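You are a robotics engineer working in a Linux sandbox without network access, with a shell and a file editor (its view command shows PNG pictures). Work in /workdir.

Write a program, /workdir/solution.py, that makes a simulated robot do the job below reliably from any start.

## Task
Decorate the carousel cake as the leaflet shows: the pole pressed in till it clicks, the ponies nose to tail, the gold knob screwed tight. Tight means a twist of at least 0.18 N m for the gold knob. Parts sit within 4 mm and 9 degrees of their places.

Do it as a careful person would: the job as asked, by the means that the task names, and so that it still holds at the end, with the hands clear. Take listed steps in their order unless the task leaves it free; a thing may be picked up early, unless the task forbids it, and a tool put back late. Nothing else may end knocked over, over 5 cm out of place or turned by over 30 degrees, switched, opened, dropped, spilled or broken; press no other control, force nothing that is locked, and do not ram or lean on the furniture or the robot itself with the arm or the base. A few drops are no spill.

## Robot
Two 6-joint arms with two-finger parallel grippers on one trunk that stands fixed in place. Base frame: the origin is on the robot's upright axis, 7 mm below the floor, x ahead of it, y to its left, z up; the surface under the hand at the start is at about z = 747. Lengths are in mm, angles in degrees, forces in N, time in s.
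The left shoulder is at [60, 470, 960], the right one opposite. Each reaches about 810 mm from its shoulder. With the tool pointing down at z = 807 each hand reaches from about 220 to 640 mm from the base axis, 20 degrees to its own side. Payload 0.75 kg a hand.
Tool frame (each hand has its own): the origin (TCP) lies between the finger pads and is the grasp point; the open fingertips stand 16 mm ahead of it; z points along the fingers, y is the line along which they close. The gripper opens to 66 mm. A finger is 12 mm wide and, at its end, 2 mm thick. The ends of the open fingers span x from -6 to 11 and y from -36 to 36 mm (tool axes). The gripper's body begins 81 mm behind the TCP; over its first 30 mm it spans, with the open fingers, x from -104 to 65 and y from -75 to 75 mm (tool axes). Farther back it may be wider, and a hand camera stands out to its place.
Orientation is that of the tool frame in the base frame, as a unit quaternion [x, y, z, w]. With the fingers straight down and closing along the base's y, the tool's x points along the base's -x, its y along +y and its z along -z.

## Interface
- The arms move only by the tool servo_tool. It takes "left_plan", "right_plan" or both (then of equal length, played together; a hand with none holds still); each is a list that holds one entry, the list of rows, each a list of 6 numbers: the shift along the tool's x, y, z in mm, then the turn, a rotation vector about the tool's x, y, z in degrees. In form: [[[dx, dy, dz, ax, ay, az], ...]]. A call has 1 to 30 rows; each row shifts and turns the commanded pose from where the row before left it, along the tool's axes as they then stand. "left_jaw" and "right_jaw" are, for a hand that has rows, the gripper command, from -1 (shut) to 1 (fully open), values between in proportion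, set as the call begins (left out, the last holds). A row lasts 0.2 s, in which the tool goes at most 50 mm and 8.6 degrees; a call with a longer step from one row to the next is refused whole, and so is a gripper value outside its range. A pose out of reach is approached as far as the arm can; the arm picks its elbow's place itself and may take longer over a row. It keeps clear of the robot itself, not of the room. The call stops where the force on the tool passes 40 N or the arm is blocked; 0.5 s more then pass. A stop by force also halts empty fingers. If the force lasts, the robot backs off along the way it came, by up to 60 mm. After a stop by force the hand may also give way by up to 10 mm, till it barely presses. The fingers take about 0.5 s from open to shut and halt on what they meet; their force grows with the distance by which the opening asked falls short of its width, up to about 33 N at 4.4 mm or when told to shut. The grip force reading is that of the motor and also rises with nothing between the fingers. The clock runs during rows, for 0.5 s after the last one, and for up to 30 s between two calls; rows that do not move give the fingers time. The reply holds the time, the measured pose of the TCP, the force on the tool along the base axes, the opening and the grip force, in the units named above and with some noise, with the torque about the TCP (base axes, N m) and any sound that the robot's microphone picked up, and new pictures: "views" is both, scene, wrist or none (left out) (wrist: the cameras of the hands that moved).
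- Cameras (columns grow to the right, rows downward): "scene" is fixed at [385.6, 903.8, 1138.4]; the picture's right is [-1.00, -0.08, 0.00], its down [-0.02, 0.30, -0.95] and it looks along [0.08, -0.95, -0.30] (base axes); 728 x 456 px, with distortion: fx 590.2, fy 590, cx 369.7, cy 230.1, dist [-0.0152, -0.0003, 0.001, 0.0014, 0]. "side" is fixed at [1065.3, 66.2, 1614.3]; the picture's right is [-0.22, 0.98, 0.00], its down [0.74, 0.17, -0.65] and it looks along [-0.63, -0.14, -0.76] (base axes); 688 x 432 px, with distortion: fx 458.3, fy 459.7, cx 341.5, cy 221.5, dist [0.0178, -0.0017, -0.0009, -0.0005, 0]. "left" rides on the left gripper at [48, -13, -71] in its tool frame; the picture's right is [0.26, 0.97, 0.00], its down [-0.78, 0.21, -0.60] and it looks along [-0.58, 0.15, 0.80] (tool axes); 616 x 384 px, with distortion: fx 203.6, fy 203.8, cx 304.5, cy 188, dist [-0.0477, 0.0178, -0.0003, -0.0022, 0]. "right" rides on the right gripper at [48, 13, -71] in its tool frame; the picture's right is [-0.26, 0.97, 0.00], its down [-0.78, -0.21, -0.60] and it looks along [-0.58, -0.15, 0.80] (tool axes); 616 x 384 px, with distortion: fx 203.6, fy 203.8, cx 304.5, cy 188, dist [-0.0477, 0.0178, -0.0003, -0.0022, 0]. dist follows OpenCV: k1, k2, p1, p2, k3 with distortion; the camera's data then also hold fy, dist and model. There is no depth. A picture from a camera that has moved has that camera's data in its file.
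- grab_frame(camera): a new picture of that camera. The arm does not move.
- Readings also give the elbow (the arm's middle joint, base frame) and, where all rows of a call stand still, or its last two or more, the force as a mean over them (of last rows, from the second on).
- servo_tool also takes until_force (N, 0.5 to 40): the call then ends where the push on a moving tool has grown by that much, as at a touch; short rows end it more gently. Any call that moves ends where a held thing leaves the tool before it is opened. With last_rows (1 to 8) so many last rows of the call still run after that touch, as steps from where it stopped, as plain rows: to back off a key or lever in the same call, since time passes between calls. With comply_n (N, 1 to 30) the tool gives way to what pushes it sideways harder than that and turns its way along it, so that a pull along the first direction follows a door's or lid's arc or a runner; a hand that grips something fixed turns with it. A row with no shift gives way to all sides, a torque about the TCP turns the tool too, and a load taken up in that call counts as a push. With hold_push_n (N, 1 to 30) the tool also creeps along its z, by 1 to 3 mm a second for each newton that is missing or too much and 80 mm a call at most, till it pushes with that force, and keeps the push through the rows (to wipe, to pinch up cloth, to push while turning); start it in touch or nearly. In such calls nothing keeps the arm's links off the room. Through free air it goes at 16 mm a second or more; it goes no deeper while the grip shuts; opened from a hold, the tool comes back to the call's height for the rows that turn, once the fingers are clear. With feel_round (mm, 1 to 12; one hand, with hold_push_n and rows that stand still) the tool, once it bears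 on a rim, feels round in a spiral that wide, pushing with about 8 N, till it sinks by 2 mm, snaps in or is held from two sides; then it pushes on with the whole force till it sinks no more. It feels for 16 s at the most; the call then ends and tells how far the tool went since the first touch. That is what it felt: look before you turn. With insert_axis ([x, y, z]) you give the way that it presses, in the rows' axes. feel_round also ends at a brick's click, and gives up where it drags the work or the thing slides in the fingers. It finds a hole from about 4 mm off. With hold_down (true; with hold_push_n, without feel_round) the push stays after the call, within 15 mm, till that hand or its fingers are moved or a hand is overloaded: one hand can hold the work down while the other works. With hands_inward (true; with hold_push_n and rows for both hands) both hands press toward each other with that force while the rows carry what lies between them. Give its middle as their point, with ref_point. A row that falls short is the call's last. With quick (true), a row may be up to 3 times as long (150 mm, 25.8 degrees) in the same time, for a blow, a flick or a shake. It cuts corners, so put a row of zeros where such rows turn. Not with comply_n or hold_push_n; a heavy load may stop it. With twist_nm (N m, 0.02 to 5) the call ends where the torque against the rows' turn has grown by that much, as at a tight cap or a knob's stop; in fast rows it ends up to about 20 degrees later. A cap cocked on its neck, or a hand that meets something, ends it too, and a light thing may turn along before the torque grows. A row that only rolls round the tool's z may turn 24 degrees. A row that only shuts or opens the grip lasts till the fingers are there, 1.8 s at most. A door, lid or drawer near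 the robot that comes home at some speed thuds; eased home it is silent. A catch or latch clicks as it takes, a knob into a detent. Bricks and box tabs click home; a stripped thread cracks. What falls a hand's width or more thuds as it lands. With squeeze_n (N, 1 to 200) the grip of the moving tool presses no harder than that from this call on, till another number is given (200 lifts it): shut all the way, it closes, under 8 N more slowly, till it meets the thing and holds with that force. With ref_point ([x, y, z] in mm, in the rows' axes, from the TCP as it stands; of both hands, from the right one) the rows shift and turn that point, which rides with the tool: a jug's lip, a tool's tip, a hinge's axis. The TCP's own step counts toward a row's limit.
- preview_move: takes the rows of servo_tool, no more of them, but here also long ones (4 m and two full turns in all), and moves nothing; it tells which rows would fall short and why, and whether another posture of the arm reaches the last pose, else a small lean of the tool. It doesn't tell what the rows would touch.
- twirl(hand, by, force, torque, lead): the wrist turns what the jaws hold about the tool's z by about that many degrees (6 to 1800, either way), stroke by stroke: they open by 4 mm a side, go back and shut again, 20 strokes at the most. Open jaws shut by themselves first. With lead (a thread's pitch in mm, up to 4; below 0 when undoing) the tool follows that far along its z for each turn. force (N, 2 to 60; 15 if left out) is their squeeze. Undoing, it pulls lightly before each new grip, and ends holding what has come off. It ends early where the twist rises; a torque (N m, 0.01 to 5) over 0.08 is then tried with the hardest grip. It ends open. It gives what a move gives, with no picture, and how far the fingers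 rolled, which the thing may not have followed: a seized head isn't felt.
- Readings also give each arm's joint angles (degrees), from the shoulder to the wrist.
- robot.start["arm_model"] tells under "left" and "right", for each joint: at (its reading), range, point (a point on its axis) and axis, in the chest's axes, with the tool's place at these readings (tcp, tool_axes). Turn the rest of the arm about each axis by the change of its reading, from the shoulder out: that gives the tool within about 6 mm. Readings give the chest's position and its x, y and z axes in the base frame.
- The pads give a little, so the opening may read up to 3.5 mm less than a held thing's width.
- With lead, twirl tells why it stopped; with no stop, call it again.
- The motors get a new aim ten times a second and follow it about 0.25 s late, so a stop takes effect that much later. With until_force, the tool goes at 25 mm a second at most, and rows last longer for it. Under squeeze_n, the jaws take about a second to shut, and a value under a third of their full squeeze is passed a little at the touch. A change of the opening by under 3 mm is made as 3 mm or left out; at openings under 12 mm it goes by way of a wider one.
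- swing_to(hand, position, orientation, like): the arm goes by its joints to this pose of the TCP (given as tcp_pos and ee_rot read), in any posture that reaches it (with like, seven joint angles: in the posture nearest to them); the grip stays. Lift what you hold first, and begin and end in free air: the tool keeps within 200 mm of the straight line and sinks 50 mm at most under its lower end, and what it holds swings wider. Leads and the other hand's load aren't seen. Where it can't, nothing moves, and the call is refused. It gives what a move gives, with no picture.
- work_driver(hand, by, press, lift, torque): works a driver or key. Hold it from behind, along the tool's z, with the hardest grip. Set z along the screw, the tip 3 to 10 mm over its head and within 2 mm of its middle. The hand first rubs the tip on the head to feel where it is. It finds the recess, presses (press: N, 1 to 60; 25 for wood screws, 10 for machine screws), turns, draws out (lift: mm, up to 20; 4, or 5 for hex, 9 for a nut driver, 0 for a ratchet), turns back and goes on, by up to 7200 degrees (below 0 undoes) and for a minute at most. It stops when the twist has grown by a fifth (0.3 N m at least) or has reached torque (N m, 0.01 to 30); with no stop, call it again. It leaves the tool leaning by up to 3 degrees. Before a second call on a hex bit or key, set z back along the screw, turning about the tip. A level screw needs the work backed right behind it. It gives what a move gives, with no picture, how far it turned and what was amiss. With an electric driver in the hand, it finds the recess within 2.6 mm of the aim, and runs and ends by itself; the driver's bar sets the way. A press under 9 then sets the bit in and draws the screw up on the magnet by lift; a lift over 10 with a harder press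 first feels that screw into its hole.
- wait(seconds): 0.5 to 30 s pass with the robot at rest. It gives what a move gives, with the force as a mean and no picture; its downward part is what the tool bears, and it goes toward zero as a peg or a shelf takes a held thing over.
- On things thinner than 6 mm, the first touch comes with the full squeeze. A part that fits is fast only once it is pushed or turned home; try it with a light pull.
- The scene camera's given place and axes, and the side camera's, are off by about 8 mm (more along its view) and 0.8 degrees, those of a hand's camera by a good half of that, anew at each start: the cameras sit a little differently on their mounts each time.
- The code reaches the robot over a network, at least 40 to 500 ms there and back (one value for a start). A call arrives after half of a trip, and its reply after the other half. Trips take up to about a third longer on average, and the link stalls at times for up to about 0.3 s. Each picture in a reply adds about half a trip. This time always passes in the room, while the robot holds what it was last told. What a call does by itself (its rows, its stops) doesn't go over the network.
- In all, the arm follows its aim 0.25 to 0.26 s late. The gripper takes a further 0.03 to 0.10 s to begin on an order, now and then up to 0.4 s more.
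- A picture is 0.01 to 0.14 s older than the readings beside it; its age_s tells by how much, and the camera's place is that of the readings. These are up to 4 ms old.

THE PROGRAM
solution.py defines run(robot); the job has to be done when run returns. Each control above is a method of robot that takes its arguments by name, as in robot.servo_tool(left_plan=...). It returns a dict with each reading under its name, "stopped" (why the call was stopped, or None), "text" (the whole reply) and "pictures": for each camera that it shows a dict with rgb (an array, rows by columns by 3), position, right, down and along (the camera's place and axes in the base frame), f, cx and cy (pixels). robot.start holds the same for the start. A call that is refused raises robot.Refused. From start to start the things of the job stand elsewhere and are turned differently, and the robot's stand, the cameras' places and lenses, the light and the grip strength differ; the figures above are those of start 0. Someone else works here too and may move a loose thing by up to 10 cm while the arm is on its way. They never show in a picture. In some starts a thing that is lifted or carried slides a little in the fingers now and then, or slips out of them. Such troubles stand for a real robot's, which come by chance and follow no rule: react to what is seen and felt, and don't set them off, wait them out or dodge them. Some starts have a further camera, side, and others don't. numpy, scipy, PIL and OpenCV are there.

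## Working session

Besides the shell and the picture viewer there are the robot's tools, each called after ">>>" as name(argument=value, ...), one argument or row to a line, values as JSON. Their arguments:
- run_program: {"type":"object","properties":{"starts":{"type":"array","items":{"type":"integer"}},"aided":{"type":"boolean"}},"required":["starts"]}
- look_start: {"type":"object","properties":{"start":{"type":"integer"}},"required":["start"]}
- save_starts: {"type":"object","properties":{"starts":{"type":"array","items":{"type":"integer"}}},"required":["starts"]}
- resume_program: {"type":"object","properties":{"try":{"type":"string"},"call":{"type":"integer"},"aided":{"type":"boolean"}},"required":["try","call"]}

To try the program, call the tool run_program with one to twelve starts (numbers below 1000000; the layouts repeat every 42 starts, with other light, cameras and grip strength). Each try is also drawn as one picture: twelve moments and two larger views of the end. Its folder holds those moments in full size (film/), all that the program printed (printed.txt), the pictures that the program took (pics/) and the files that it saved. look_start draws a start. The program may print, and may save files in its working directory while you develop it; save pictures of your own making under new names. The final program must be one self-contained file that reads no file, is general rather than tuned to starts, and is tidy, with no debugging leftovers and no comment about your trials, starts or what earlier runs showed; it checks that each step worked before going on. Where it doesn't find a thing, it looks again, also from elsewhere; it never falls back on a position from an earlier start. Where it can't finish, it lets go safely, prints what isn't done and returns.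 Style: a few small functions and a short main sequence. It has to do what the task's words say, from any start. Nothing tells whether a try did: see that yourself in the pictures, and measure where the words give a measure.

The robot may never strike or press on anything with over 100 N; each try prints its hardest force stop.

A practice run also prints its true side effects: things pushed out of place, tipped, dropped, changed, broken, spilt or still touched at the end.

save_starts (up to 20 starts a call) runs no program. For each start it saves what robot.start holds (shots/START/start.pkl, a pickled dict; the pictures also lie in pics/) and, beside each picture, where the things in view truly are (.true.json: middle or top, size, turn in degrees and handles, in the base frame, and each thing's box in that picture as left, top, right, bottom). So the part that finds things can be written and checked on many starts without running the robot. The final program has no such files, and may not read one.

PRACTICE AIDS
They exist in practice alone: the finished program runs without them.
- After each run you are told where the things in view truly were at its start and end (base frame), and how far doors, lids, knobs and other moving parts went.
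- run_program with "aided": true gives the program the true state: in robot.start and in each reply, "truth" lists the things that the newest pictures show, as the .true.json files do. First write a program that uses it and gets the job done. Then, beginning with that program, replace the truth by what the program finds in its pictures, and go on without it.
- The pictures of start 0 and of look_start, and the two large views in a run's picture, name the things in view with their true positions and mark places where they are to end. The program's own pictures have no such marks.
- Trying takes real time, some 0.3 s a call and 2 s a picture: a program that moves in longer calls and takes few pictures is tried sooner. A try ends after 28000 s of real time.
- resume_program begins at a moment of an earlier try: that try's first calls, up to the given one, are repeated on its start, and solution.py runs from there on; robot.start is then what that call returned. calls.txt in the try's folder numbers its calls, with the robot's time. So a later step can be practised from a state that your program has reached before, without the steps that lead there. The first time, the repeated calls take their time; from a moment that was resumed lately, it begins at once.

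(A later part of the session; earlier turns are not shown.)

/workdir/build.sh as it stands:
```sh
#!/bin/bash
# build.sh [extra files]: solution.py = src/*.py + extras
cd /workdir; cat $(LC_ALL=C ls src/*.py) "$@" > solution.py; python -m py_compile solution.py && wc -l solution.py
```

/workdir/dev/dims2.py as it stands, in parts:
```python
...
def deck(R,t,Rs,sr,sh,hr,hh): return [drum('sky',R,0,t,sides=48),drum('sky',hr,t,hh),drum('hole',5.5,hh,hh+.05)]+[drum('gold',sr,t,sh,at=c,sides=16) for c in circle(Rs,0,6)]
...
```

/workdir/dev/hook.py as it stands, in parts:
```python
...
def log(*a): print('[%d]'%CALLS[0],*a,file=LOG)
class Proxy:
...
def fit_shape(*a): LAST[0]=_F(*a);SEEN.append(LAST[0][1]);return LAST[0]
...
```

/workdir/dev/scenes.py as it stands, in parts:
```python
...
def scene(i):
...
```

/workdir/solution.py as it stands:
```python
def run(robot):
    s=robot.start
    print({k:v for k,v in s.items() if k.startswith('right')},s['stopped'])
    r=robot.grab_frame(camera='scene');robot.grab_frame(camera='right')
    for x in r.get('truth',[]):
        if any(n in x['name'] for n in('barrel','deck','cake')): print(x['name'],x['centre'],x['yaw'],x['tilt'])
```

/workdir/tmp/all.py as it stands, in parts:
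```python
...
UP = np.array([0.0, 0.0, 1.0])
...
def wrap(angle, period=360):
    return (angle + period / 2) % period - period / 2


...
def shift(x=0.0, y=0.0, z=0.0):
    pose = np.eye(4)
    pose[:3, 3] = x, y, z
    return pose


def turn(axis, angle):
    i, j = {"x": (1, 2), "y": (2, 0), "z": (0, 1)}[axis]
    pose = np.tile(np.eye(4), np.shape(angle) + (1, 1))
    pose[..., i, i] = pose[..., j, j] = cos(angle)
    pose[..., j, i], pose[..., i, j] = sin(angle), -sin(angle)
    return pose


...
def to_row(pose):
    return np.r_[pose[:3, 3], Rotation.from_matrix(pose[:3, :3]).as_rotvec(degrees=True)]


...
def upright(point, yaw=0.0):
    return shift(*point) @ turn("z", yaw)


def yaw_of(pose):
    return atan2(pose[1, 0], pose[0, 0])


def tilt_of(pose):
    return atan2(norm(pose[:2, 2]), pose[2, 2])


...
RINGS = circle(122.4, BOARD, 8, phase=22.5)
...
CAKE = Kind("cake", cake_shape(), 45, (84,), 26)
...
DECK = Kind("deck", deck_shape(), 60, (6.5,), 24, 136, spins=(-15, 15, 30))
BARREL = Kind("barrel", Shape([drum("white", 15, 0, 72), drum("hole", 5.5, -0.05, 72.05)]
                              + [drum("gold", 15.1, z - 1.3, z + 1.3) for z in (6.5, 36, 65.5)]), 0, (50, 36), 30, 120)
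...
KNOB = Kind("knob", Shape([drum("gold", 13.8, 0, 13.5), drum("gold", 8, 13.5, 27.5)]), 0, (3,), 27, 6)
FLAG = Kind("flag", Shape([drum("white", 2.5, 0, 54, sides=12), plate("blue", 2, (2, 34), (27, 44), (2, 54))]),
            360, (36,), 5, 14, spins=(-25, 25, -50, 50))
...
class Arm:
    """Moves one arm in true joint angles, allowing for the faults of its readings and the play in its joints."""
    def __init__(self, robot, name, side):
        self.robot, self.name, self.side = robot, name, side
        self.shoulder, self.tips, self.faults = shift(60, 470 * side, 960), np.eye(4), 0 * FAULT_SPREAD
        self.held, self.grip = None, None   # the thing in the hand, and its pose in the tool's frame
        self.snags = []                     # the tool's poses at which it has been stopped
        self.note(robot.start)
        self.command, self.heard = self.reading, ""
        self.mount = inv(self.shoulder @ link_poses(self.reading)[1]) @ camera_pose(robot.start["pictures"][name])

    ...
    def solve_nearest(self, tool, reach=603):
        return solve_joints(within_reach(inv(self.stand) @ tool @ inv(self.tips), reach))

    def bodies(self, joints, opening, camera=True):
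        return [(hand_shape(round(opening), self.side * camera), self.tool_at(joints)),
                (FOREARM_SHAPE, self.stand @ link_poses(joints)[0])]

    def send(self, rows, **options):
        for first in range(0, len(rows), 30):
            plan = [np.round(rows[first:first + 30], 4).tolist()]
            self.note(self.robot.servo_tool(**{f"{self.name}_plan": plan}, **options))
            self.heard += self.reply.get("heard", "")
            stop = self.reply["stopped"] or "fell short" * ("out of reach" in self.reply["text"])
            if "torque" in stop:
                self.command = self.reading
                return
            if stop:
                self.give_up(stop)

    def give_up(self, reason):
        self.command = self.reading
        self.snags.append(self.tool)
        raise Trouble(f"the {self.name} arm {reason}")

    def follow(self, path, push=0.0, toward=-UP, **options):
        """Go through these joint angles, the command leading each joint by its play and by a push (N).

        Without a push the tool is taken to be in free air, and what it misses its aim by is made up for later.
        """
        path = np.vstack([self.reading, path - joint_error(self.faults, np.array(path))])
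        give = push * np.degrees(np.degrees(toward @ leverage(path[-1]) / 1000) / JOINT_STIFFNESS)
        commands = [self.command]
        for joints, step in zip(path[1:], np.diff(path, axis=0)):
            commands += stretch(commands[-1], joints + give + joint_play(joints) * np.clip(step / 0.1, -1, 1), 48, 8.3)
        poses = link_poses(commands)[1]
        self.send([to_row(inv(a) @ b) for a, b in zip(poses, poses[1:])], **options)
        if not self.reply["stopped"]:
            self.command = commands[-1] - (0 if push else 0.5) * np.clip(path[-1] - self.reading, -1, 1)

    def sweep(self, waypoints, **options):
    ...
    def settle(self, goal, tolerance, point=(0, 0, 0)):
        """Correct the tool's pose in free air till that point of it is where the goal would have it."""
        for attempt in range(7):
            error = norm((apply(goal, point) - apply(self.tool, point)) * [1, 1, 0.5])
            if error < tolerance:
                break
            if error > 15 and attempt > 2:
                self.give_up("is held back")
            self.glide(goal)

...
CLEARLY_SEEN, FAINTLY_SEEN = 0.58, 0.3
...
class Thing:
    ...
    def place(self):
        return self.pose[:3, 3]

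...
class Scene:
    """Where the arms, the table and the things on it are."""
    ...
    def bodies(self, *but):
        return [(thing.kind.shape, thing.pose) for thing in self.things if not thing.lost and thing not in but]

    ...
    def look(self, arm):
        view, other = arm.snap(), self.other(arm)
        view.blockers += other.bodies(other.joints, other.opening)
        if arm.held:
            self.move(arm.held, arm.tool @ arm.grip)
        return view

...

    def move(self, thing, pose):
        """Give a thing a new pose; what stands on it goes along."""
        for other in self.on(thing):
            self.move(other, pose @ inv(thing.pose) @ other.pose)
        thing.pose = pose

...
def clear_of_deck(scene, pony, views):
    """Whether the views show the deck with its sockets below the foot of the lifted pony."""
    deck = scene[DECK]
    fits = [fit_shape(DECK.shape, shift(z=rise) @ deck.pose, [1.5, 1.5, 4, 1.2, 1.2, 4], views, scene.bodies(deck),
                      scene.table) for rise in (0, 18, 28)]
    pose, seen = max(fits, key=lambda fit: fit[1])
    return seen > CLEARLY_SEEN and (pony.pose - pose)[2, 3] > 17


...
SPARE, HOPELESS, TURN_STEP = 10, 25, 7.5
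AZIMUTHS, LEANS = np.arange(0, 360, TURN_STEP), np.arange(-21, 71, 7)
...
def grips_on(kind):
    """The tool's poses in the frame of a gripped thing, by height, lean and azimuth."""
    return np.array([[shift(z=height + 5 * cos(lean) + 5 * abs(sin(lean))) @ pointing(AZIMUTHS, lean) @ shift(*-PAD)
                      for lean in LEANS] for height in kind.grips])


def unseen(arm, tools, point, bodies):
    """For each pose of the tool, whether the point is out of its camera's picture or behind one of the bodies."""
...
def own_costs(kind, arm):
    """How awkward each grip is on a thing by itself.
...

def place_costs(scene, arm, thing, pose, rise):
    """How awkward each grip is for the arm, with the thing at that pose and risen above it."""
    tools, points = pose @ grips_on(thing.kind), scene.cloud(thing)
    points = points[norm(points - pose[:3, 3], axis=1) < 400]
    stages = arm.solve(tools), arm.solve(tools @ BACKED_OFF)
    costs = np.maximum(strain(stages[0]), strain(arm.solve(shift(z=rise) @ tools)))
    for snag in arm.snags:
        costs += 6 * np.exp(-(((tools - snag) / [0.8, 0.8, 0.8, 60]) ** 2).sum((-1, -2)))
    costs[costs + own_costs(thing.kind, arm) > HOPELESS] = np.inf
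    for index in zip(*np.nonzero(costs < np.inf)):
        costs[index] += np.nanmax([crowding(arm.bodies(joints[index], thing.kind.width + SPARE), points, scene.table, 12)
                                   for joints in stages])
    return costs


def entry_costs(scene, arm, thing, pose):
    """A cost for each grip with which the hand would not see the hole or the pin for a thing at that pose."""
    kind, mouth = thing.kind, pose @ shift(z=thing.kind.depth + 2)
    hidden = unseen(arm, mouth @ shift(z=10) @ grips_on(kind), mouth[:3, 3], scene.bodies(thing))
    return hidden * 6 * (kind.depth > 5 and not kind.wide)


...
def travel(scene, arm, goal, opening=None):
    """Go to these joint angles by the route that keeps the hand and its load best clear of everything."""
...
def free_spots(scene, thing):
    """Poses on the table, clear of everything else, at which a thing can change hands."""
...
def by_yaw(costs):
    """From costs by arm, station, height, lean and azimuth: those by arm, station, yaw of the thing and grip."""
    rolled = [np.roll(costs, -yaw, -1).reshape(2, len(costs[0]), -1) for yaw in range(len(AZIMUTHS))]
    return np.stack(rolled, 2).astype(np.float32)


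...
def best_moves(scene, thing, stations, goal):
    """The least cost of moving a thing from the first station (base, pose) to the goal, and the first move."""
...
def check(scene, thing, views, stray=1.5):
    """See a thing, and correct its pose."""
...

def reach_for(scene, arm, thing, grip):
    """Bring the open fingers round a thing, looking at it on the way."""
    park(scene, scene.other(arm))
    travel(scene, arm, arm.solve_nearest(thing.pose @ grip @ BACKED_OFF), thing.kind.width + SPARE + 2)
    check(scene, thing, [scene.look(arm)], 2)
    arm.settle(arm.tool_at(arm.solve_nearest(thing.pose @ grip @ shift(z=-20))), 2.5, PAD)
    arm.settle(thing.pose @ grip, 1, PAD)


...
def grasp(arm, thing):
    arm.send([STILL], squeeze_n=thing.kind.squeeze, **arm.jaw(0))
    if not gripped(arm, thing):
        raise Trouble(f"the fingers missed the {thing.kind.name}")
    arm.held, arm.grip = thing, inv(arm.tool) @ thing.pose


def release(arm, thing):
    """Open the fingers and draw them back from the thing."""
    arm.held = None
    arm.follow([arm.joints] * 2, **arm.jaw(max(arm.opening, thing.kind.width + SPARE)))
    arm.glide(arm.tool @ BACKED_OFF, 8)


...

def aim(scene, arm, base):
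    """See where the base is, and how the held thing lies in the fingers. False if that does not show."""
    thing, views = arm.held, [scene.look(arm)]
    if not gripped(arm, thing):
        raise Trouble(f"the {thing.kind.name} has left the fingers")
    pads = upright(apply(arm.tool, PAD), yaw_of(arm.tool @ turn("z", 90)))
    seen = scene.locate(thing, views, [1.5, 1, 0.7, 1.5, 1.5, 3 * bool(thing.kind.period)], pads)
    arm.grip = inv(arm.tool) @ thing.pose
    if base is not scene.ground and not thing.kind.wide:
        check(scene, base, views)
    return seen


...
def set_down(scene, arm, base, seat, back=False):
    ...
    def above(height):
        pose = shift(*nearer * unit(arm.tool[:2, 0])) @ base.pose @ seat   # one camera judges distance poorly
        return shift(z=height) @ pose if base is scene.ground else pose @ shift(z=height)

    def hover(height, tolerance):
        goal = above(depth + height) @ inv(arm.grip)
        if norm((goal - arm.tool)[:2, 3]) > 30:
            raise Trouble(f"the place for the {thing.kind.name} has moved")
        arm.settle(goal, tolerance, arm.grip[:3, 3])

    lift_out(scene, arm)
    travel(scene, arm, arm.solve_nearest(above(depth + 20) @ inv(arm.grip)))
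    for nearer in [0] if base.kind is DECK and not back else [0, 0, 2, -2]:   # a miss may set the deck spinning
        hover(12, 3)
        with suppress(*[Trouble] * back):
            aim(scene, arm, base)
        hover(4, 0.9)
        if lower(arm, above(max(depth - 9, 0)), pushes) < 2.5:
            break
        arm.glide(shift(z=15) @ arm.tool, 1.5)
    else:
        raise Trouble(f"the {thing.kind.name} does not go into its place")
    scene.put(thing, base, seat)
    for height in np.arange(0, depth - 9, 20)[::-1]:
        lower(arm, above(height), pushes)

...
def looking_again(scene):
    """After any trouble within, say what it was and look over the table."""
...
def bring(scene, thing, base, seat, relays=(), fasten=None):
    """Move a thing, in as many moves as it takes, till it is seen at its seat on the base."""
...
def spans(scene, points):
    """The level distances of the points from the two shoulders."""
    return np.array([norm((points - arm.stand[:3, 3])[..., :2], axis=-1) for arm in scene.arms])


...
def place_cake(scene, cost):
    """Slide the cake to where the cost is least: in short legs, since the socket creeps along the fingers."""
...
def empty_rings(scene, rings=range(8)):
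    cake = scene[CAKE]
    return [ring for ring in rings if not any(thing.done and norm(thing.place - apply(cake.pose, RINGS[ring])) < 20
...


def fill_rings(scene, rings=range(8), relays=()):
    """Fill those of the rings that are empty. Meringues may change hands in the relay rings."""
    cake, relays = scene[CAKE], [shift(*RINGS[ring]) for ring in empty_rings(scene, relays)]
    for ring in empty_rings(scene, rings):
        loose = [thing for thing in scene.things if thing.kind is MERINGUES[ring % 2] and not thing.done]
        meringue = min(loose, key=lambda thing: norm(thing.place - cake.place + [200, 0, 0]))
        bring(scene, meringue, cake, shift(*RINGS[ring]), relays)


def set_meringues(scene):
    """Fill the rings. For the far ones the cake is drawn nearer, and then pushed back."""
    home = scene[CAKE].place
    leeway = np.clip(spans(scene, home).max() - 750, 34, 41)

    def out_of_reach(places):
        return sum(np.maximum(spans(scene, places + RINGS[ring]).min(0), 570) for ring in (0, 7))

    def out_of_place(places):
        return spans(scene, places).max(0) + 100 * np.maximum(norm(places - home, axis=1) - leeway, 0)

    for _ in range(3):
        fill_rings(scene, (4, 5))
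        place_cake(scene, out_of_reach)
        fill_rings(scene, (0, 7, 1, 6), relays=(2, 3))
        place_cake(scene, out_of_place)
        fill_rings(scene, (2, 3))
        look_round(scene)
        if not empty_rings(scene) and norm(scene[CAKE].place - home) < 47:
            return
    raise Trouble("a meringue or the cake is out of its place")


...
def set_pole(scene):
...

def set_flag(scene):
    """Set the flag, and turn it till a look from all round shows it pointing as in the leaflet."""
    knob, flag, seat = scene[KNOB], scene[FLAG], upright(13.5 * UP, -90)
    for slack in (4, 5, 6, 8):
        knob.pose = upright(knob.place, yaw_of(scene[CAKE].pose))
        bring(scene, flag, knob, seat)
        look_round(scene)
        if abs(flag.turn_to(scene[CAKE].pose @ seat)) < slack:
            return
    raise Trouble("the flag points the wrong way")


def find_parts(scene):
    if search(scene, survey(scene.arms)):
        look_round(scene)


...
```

View /workdir/tmp/a.png

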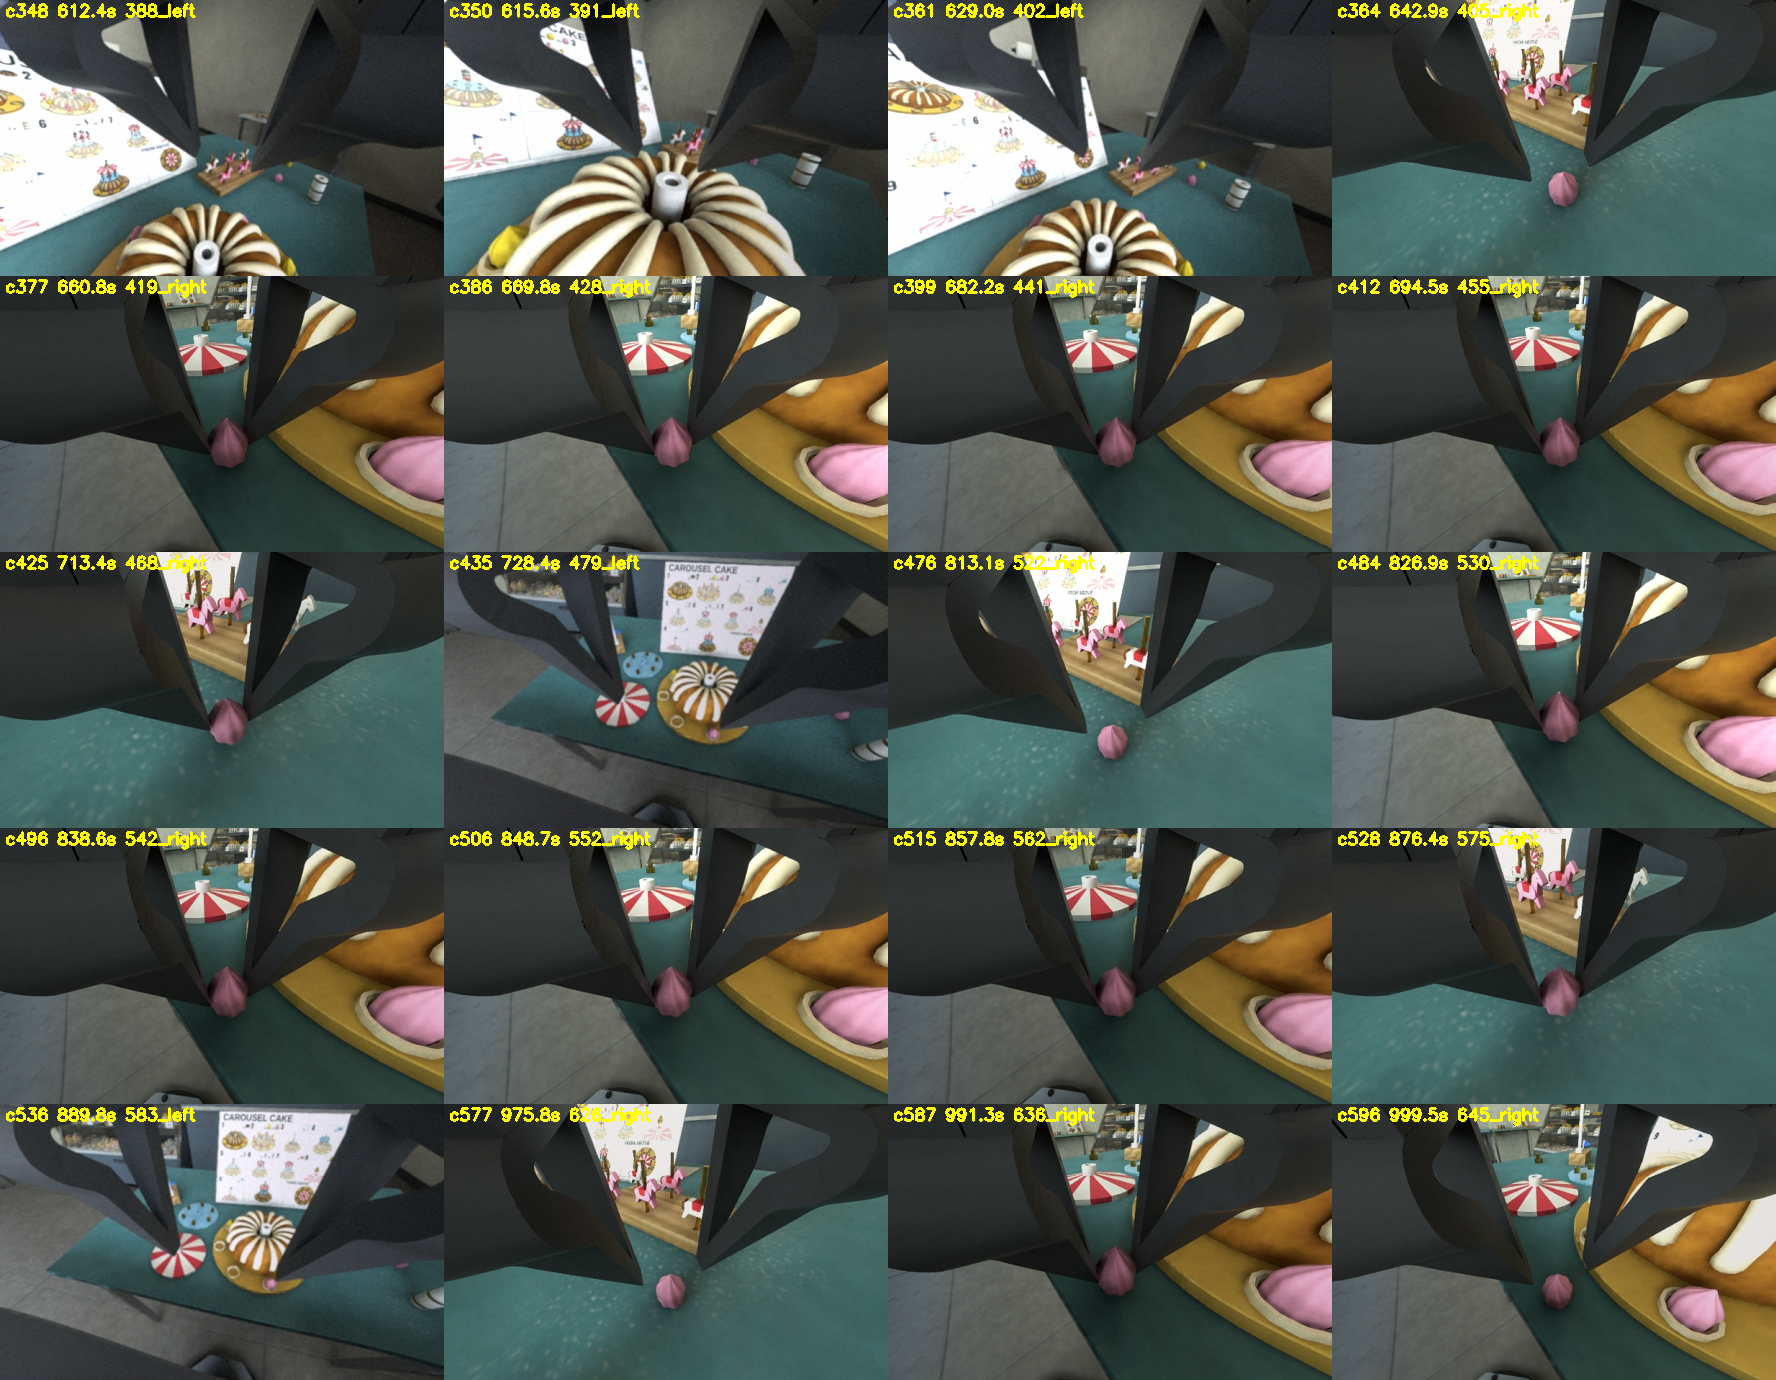

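```bash
cd /workdir && python - <<'E'
from dev.ed import sub
sub('src/d_*','''        self.snags = []                     # the tool's poses at which it has been stopped
''','''        self.snags = []                     # the tool's poses at which it has been stopped
        self.made_up = np.zeros(6)          # the sum of the joints' misses that have been made up for
''')
sub('src/d_*','''            if "torque" in stop:
                self.command = self.reading
                return
            if stop:
                self.give_up(stop)

    def give_up(self, reason):
        self.command = self.reading
''','''            if stop:
                self.command = self.reading
                if "torque" in stop:
                    return
                self.give_up(stop)

    def give_up(self, reason):
''')
sub('src/d_*','''            self.command = commands[-1] - (0 if push else 0.5) * np.clip(path[-1] - self.reading, -1, 1)
''','''            miss = (0 if push else 0.5) * np.clip(path[-1] - self.reading, -1, 1)
            self.command, self.made_up = commands[-1] - miss, self.made_up + miss
''')
sub('src/d_*','''        for attempt in range(7):
''','''        made_up = self.made_up
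        for limit in (np.inf, np.inf, np.inf, 15, 12, 10, 8):
''')
sub('src/d_*','''            if error > 15 and attempt > 2:
''','''            if error > limit:
                self.command = self.command + self.made_up - made_up   # so that the next move stops pushing
''')
sub('src/i_*','''def aim(scene, arm, base):''','''def allow_for_slide(scene, arm):
    """See whether the held thing has slid far down in the fingers."""
    thing, views = arm.held, [scene.look(arm)]
    fits = scene.fits_at_heights(thing, (0, -7, -14), 2, views)
    pose, seen = max(fits, key=lambda fit: fit[1])
    if seen > max(CLEARLY_SEEN, fits[0][1] + 0.2):
        arm.grip = inv(arm.tool) @ pose


def aim(scene, arm, base):''')
sub('src/i_*','''    travel(scene, arm, arm.solve_nearest(above(depth + 20) @ inv(arm.grip)))
''','''    travel(scene, arm, arm.solve_nearest(above(depth + 27) @ inv(arm.grip)))
    allow_for_slide(scene, arm)
''')
sub('src/i_*','''pushes) < 2.5:''','''pushes) < (2.5 if depth else 4.5):''')
sub('src/f_*','''    def move(self, thing, pose):''','''    def fits_at_heights(self, thing, rises, stray, views):
        """The fits of a thing that begin so far above its pose."""
        spread = [1.5, 1.5, stray, 1.2, 1.2, 4 * bool(thing.kind.period)]
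        return [fit_shape(thing.kind.shape, shift(z=rise) @ thing.pose, spread, views, self.bodies(thing), self.table)
                for rise in rises]

    def move(self, thing, pose):''')
sub('src/f_*','''    deck = scene[DECK]
    fits = [fit_shape(DECK.shape, shift(z=rise) @ deck.pose, [1.5, 1.5, 4, 1.2, 1.2, 4], views, scene.bodies(deck),
                      scene.table) for rise in (0, 18, 28)]
    pose, seen = max(fits, key=lambda fit: fit[1])
''','''    pose, seen = max(scene.fits_at_heights(scene[DECK], (0, 18, 28), 4, views), key=lambda fit: fit[1])
''')
sub('src/g_*','''    hidden = unseen(arm, mouth @ shift(z=10) @ grips_on(kind), mouth[:3, 3], scene.bodies(thing))
''','''    mark = mouth[:3, 3] - 25 * UP * (kind is BARREL)   # the barrel hides the pole's tip
    hidden = unseen(arm, mouth @ shift(z=10) @ grips_on(kind), mark, scene.bodies(thing))
''')
sub('src/j_*','''def fill_rings(scene, rings=range(8), relays=()):
    """Fill those of the rings that are empty. Meringues may change hands in the relay rings."""
    cake, relays = scene[CAKE], [shift(*RINGS[ring]) for ring in empty_rings(scene, relays)]
    for ring in empty_rings(scene, rings):
''','''def fill_rings(scene, rings=range(8)):
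    """Fill those of the rings that are empty. Meringues may change hands in the two nearest rings."""
    cake = scene[CAKE]
    for ring in empty_rings(scene, rings):
        relays = [shift(*RINGS[relay]) for relay in empty_rings(scene, {2, 3} - {ring})]
''')
sub('src/j_*','(0, 7, 1, 6), relays=(2, 3))','(0, 7, 1, 6))')
sub('src/i_*','''def reach_for(scene, arm, thing, grip):''','''def reach_for(scene, arm, thing, grip, spare=SPARE + 2):''')
sub('src/i_*','''BACKED_OFF), thing.kind.width + SPARE + 2)''','''BACKED_OFF), thing.kind.width + spare)''')
sub('src/j_*','''def set_flag(scene):
''','''def swing_pennant(scene):
    """If no hand can well take the flag along its pennant, swing that round by shutting the fingers on it."""
    flag, swings = scene[FLAG], wrap(AZIMUTHS)
    costs = by_yaw([[place_costs(scene, arm, flag, flag.pose, 25, spun=True)] for arm in scene.arms])[:, 0]
    costs += np.array([own_costs(FLAG, arm).ravel() for arm in scene.arms])[:, None]
    costs += np.where(abs(swings) > 60, np.inf, 3 * (swings != 0) + abs(swings) / 60)[:, None]
    number, yaw, grip = np.unravel_index(costs.argmin(), costs.shape)
    if yaw:
        arm, swing = scene.arms[number], turn("z", swings[yaw])
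        try:
            reach_for(scene, arm, flag, swing @ grips_on(FLAG).reshape(-1, 4, 4)[grip], 50)
            grasp(arm, flag)
            flag.pose = flag.pose @ swing
        finally:
            release(arm, flag)
        check(scene, flag, [scene.look(arm)])


def set_flag(scene):
''')
sub('src/j_*','''    for slack in (4, 5, 6, 8):
''','''    for _ in range(2):
        with looking_again(scene):
            swing_pennant(scene)
    for slack in (4, 5, 6, 8):
''')
sub('src/g_*','''def place_costs(scene, arm, thing, pose, rise):
    """How awkward each grip is for the arm, with the thing at that pose and risen above it."""''','''def place_costs(scene, arm, thing, pose, rise, spun=False):
    """How awkward each grip is for the arm, with the thing at that pose and risen above it.

    Grips that do not suit the thing are left out, unless it is to be spun till they do.
    """''')
sub('src/g_*','''    costs[costs + own_costs(thing.kind, arm) > HOPELESS] = np.inf''','''    costs[costs + own_costs(thing.kind, arm) * (not spun) > HOPELESS] = np.inf''')
E
cat > dev/flag1.py <<'E'

def run(robot):
    P=Proxy(robot);S=Scene([Arm(P,'left',1),Arm(P,'right',-1)]);find_parts(S);home=S[CAKE].place
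    place_cake(S,lambda p:spans(S,p).max(0)+100*np.maximum(norm(p-home,axis=1)-36,0))
    set_pole(S);f=S[FLAG]
    for k in range(2):
        swing_pennant(S);print('flag',f.place,yaw_of(f.pose),[(t['yaw'],t['tilt']) for t in TRUE[0] if 'flag' in t['name']])
    bring(S,f,S[KNOB],upright(13.5*UP,yaw_of(f.pose)-yaw_of(S[KNOB].pose)))
E
./build.sh dev/hook.py dev/flag1.py; cat dev/lib.py | head
```

```text
1907 solution.py
import glob,pickle,sys,time
exec(compile(''.join(open(f).read() for f in sorted(glob.glob('/workdir/src/*.py'))),'/workdir/tmp/all.py','exec'))
open('/workdir/tmp/all.py','w').write(''.join(open(f).read() for f in sorted(glob.glob('/workdir/src/*.py'))))
np.set_printoptions(precision=2,suppress=True,linewidth=170)
from dev.plot import sheet,panel
def overlay(view,bodies,table,size=400,others=[],centre=None,half=None,label=''):
    O=[(Outline(view,s,p,others+[b for b in bodies if b[1] is not p],table),p) for s,p in bodies];O=[(o,p) for o,p in O if len(o.points)]
    px=np.concatenate([o.pixels(p) for o,p in O]) if O else np.array([[100,0],[500,384.]])
    c=(px.min(0)+px.max(0))/2 if centre is None else view.project(np.array(centre,float));half=half or np.ptp(px,axis=0).max()/2+8;s=size/2/half
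    im=cv2.warpAffine(view.rgb[...,::-1],np.array([[-s,0,size/2+s*c[0]],[0,-s,size/2+s*c[1]]]),(size,size),flags=cv2.INTER_CUBIC)
```

>>> run_program(
  starts=[36,39],
  aided=true,
)

```text
start 36: the program ran to its end; ended at 333 s after 168 calls; force stops 0; side effects: none; picture: runs/083_start36/film.png
truly, at the start (base frame, mm): carousel ring cake middle [517.0, -47.0, 786.0], turned -95.0 degrees; carousel deck middle [614.0, 201.0, 749.0], turned -85.0 degrees; carousel barrel middle [403.0, -558.0, 777.0], turned -155.0 degrees; white sugar pony middle [585.0, -290.0, 786.0], turned -93.0 degrees; pink sugar pony middle [526.0, -365.0, 786.0], turned -93.0 degrees; white sugar pony middle [578.0, -446.0, 786.0], turned -93.0 degrees; pink sugar pony middle [582.0, -368.0, 786.0], turned -93.0 degrees; white sugar pony middle [522.0, -443.0, 786.0], turned -93.0 degrees; pink sugar pony middle [529.0, -287.0, 786.0], turned -93.0 degrees; striped canopy middle [404.0, 233.0, 759.0], turned -94.0 degrees; blue flag middle [744.0, 320.0, 772.0], turned -100.0 degrees; pink meringue middle [453.0, -383.0, 755.0], turned -99.0 degrees; yellow meringue middle [389.0, -232.0, 755.0], turned -72.0 degrees; pink meringue middle [294.0, -375.0, 755.0], turned -135.0 degrees; yellow meringue middle [324.0, -216.0, 755.0], turned 89.0 degrees; pink meringue middle [473.0, -238.0, 755.0], turned 110.0 degrees
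truly, at the end (base frame, mm): carousel ring cake middle [493.0, -24.0, 786.0], turned -95.0 degrees; carousel deck middle [614.0, 201.0, 749.0], turned -85.0 degrees; carousel barrel middle [403.0, -558.0, 777.0], turned -155.0 degrees; white sugar pony middle [585.0, -290.0, 786.0], turned -93.0 degrees; pink sugar pony middle [526.0, -365.0, 786.0], turned -93.0 degrees; white sugar pony middle [578.0, -446.0, 786.0], turned -93.0 degrees; pink sugar pony middle [582.0, -368.0, 786.0], turned -93.0 degrees; white sugar pony middle [522.0, -443.0, 786.0], turned -93.0 degrees; pink sugar pony middle [529.0, -287.0, 786.0], turned -93.0 degrees; striped canopy middle [404.0, 233.0, 759.0], turned -94.0 degrees; blue flag middle [610.0, 455.0, 780.0], turned -41.0 degrees; pink meringue middle [453.0, -383.0, 755.0], turned -99.0 degrees; yellow meringue middle [389.0, -232.0, 755.0], turned -72.0 degrees; pink meringue middle [294.0, -375.0, 755.0], turned -135.0 degrees; yellow meringue middle [324.0, -216.0, 755.0], turned 89.0 degrees; pink meringue middle [473.0, -238.0, 755.0], turned 110.0 degrees
flag [745.29 334.83 745.38] -43.24437076504302 [(-37.0, 4)]
flag [745.29 334.83 745.38] -43.24437076504302 [(-37.0, 4)]

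start 39: the program ran to its end; ended at 263 s after 145 calls; force stops 0; side effects: none; picture: runs/083_start39/film.png
truly, at the start (base frame, mm): carousel ring cake middle [519.0, -49.0, 778.0], turned -88.0 degrees; carousel deck middle [594.0, 205.0, 742.0], turned -177.0 degrees; carousel barrel middle [412.0, -408.0, 769.0], turned 80.0 degrees; white sugar pony middle [656.0, -242.0, 778.0], turned -91.0 degrees; pink sugar pony middle [598.0, -319.0, 778.0], turned -91.0 degrees; white sugar pony middle [653.0, -398.0, 778.0], turned -91.0 degrees; pink sugar pony middle [654.0, -320.0, 778.0], turned -91.0 degrees; white sugar pony middle [597.0, -397.0, 778.0], turned -91.0 degrees; pink sugar pony middle [600.0, -241.0, 778.0], turned -91.0 degrees; striped canopy middle [411.0, 197.0, 751.0], turned -99.0 degrees; blue flag middle [713.0, 360.0, 765.0], turned -57.0 degrees; pink meringue middle [520.0, -416.0, 748.0], turned 90.0 degrees; yellow meringue middle [334.0, -361.0, 748.0], turned 112.0 degrees; pink meringue middle [496.0, -231.0, 748.0], turned 137.0 degrees; yellow meringue middle [334.0, -144.0, 748.0], turned -34.0 degrees; pink meringue middle [335.0, -84.0, 748.0], turned -37.0 degrees
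truly, at the end (base frame, mm): carousel ring cake middle [495.0, -30.0, 778.0], turned -89.0 degrees; carousel deck middle [594.0, 205.0, 742.0], turned -177.0 degrees; carousel barrel middle [412.0, -408.0, 769.0], turned 80.0 degrees; white sugar pony middle [656.0, -242.0, 778.0], turned -91.0 degrees; pink sugar pony middle [598.0, -319.0, 778.0], turned -91.0 degrees; white sugar pony middle [653.0, -398.0, 778.0], turned -91.0 degrees; pink sugar pony middle [654.0, -320.0, 778.0], turned -91.0 degrees; white sugar pony middle [597.0, -397.0, 778.0], turned -91.0 degrees; pink sugar pony middle [600.0, -241.0, 778.0], turned -91.0 degrees; striped canopy middle [411.0, 197.0, 751.0], turned -99.0 degrees; blue flag middle [571.0, 427.0, 773.0], turned -59.0 degrees; pink meringue middle [520.0, -416.0, 748.0], turned 90.0 degrees; yellow meringue middle [334.0, -361.0, 748.0], turned 112.0 degrees; pink meringue middle [496.0, -231.0, 748.0], turned 137.0 degrees; yellow meringue middle [334.0, -144.0, 748.0], turned -34.0 degrees; pink meringue middle [335.0, -84.0, 748.0], turned -37.0 degrees
flag [705.87 377.05 738.89] -59.46913785764754 [(-57.0, 2)]
flag [705.87 377.05 738.89] -59.46913785764754 [(-57.0, 2)]
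```

```bash
cd /workdir && cat dev/drop.py; cat > dev/slid.py <<'E'

_RF=reach_for;_GR=grasp;SL={POLE:13,BARREL:13};TOP=[]
def reach_for(S,arm,t,grip,*a): _RF(S,arm,t,shift(z=SL.get(t.kind,0))@grip,*a)
def grasp(arm,t):
    _GR(arm,t);s=SL.pop(t.kind,0);arm.grip=arm.grip@shift(z=s)
    if s: log('SLID',t.kind.name,s)
_AS=allow_for_slide
def allow_for_slide(S,arm):
    g=arm.grip;SEEN.clear();_AS(S,arm)
    if arm.grip is not g: log('SLIDE seen',arm.held.kind.name,to_row(inv(g)@arm.grip),np.array(SEEN));print('slide',arm.held.kind.name,'%.0f'%(inv(g)@arm.grip)[2,3])
_SB=set_barrel
def set_barrel(S):
    if int(S[CAKE].place[1]*10)%2:
        b=S[BARREL];SL.clear();arm=S.arms[1];spot=free_spots(S,b)[0];print('laying the barrel down')
        with suppress(Trouble):
            for yaw in (-60,0,60,120,-120):
                with suppress(Trouble):
                    goal=upright(b.place+15*UP,yaw)@turn('y',90)@shift(z=-36);c,(a,g,h,p)=best_moves(S,b,[(b.base,b.pose),(S.ground,goal)],1)
                    if c<8 and tilt_of(p)>45:
                        with looking_again(S): move(S,a,b,g,h,p,None)
                        break
    _SB(S)
E
./build.sh dev/hook.py dev/slid.py
```

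```text
def _slot():
    for k in range(99):
        try: os.mkdir(f'/workdir/tmp/slot_{k}');return k
        except FileExistsError: pass
DROPS=eval(open('/workdir/tmp/drops.txt').read())[_slot()];print('drops',DROPS)
_TR=travel
def travel(scene,arm,goal,opening=None):
    if arm.held and arm.held.kind.name.split()[-1] in DROPS:
        DROPS.remove(arm.held.kind.name.split()[-1]);log('DROP',arm.held.kind.name)
        arm.glide(shift(*np.random.default_rng().uniform(-25,25,2),5)@arm.tool);arm.send([STILL]*3,**arm.jaw(arm.opening+14));arm.send([STILL],**arm.jaw(0));arm.command=arm.reading
        raise Trouble('the held thing left the tool')
    _TR(scene,arm,goal,opening)
1921 solution.py
```

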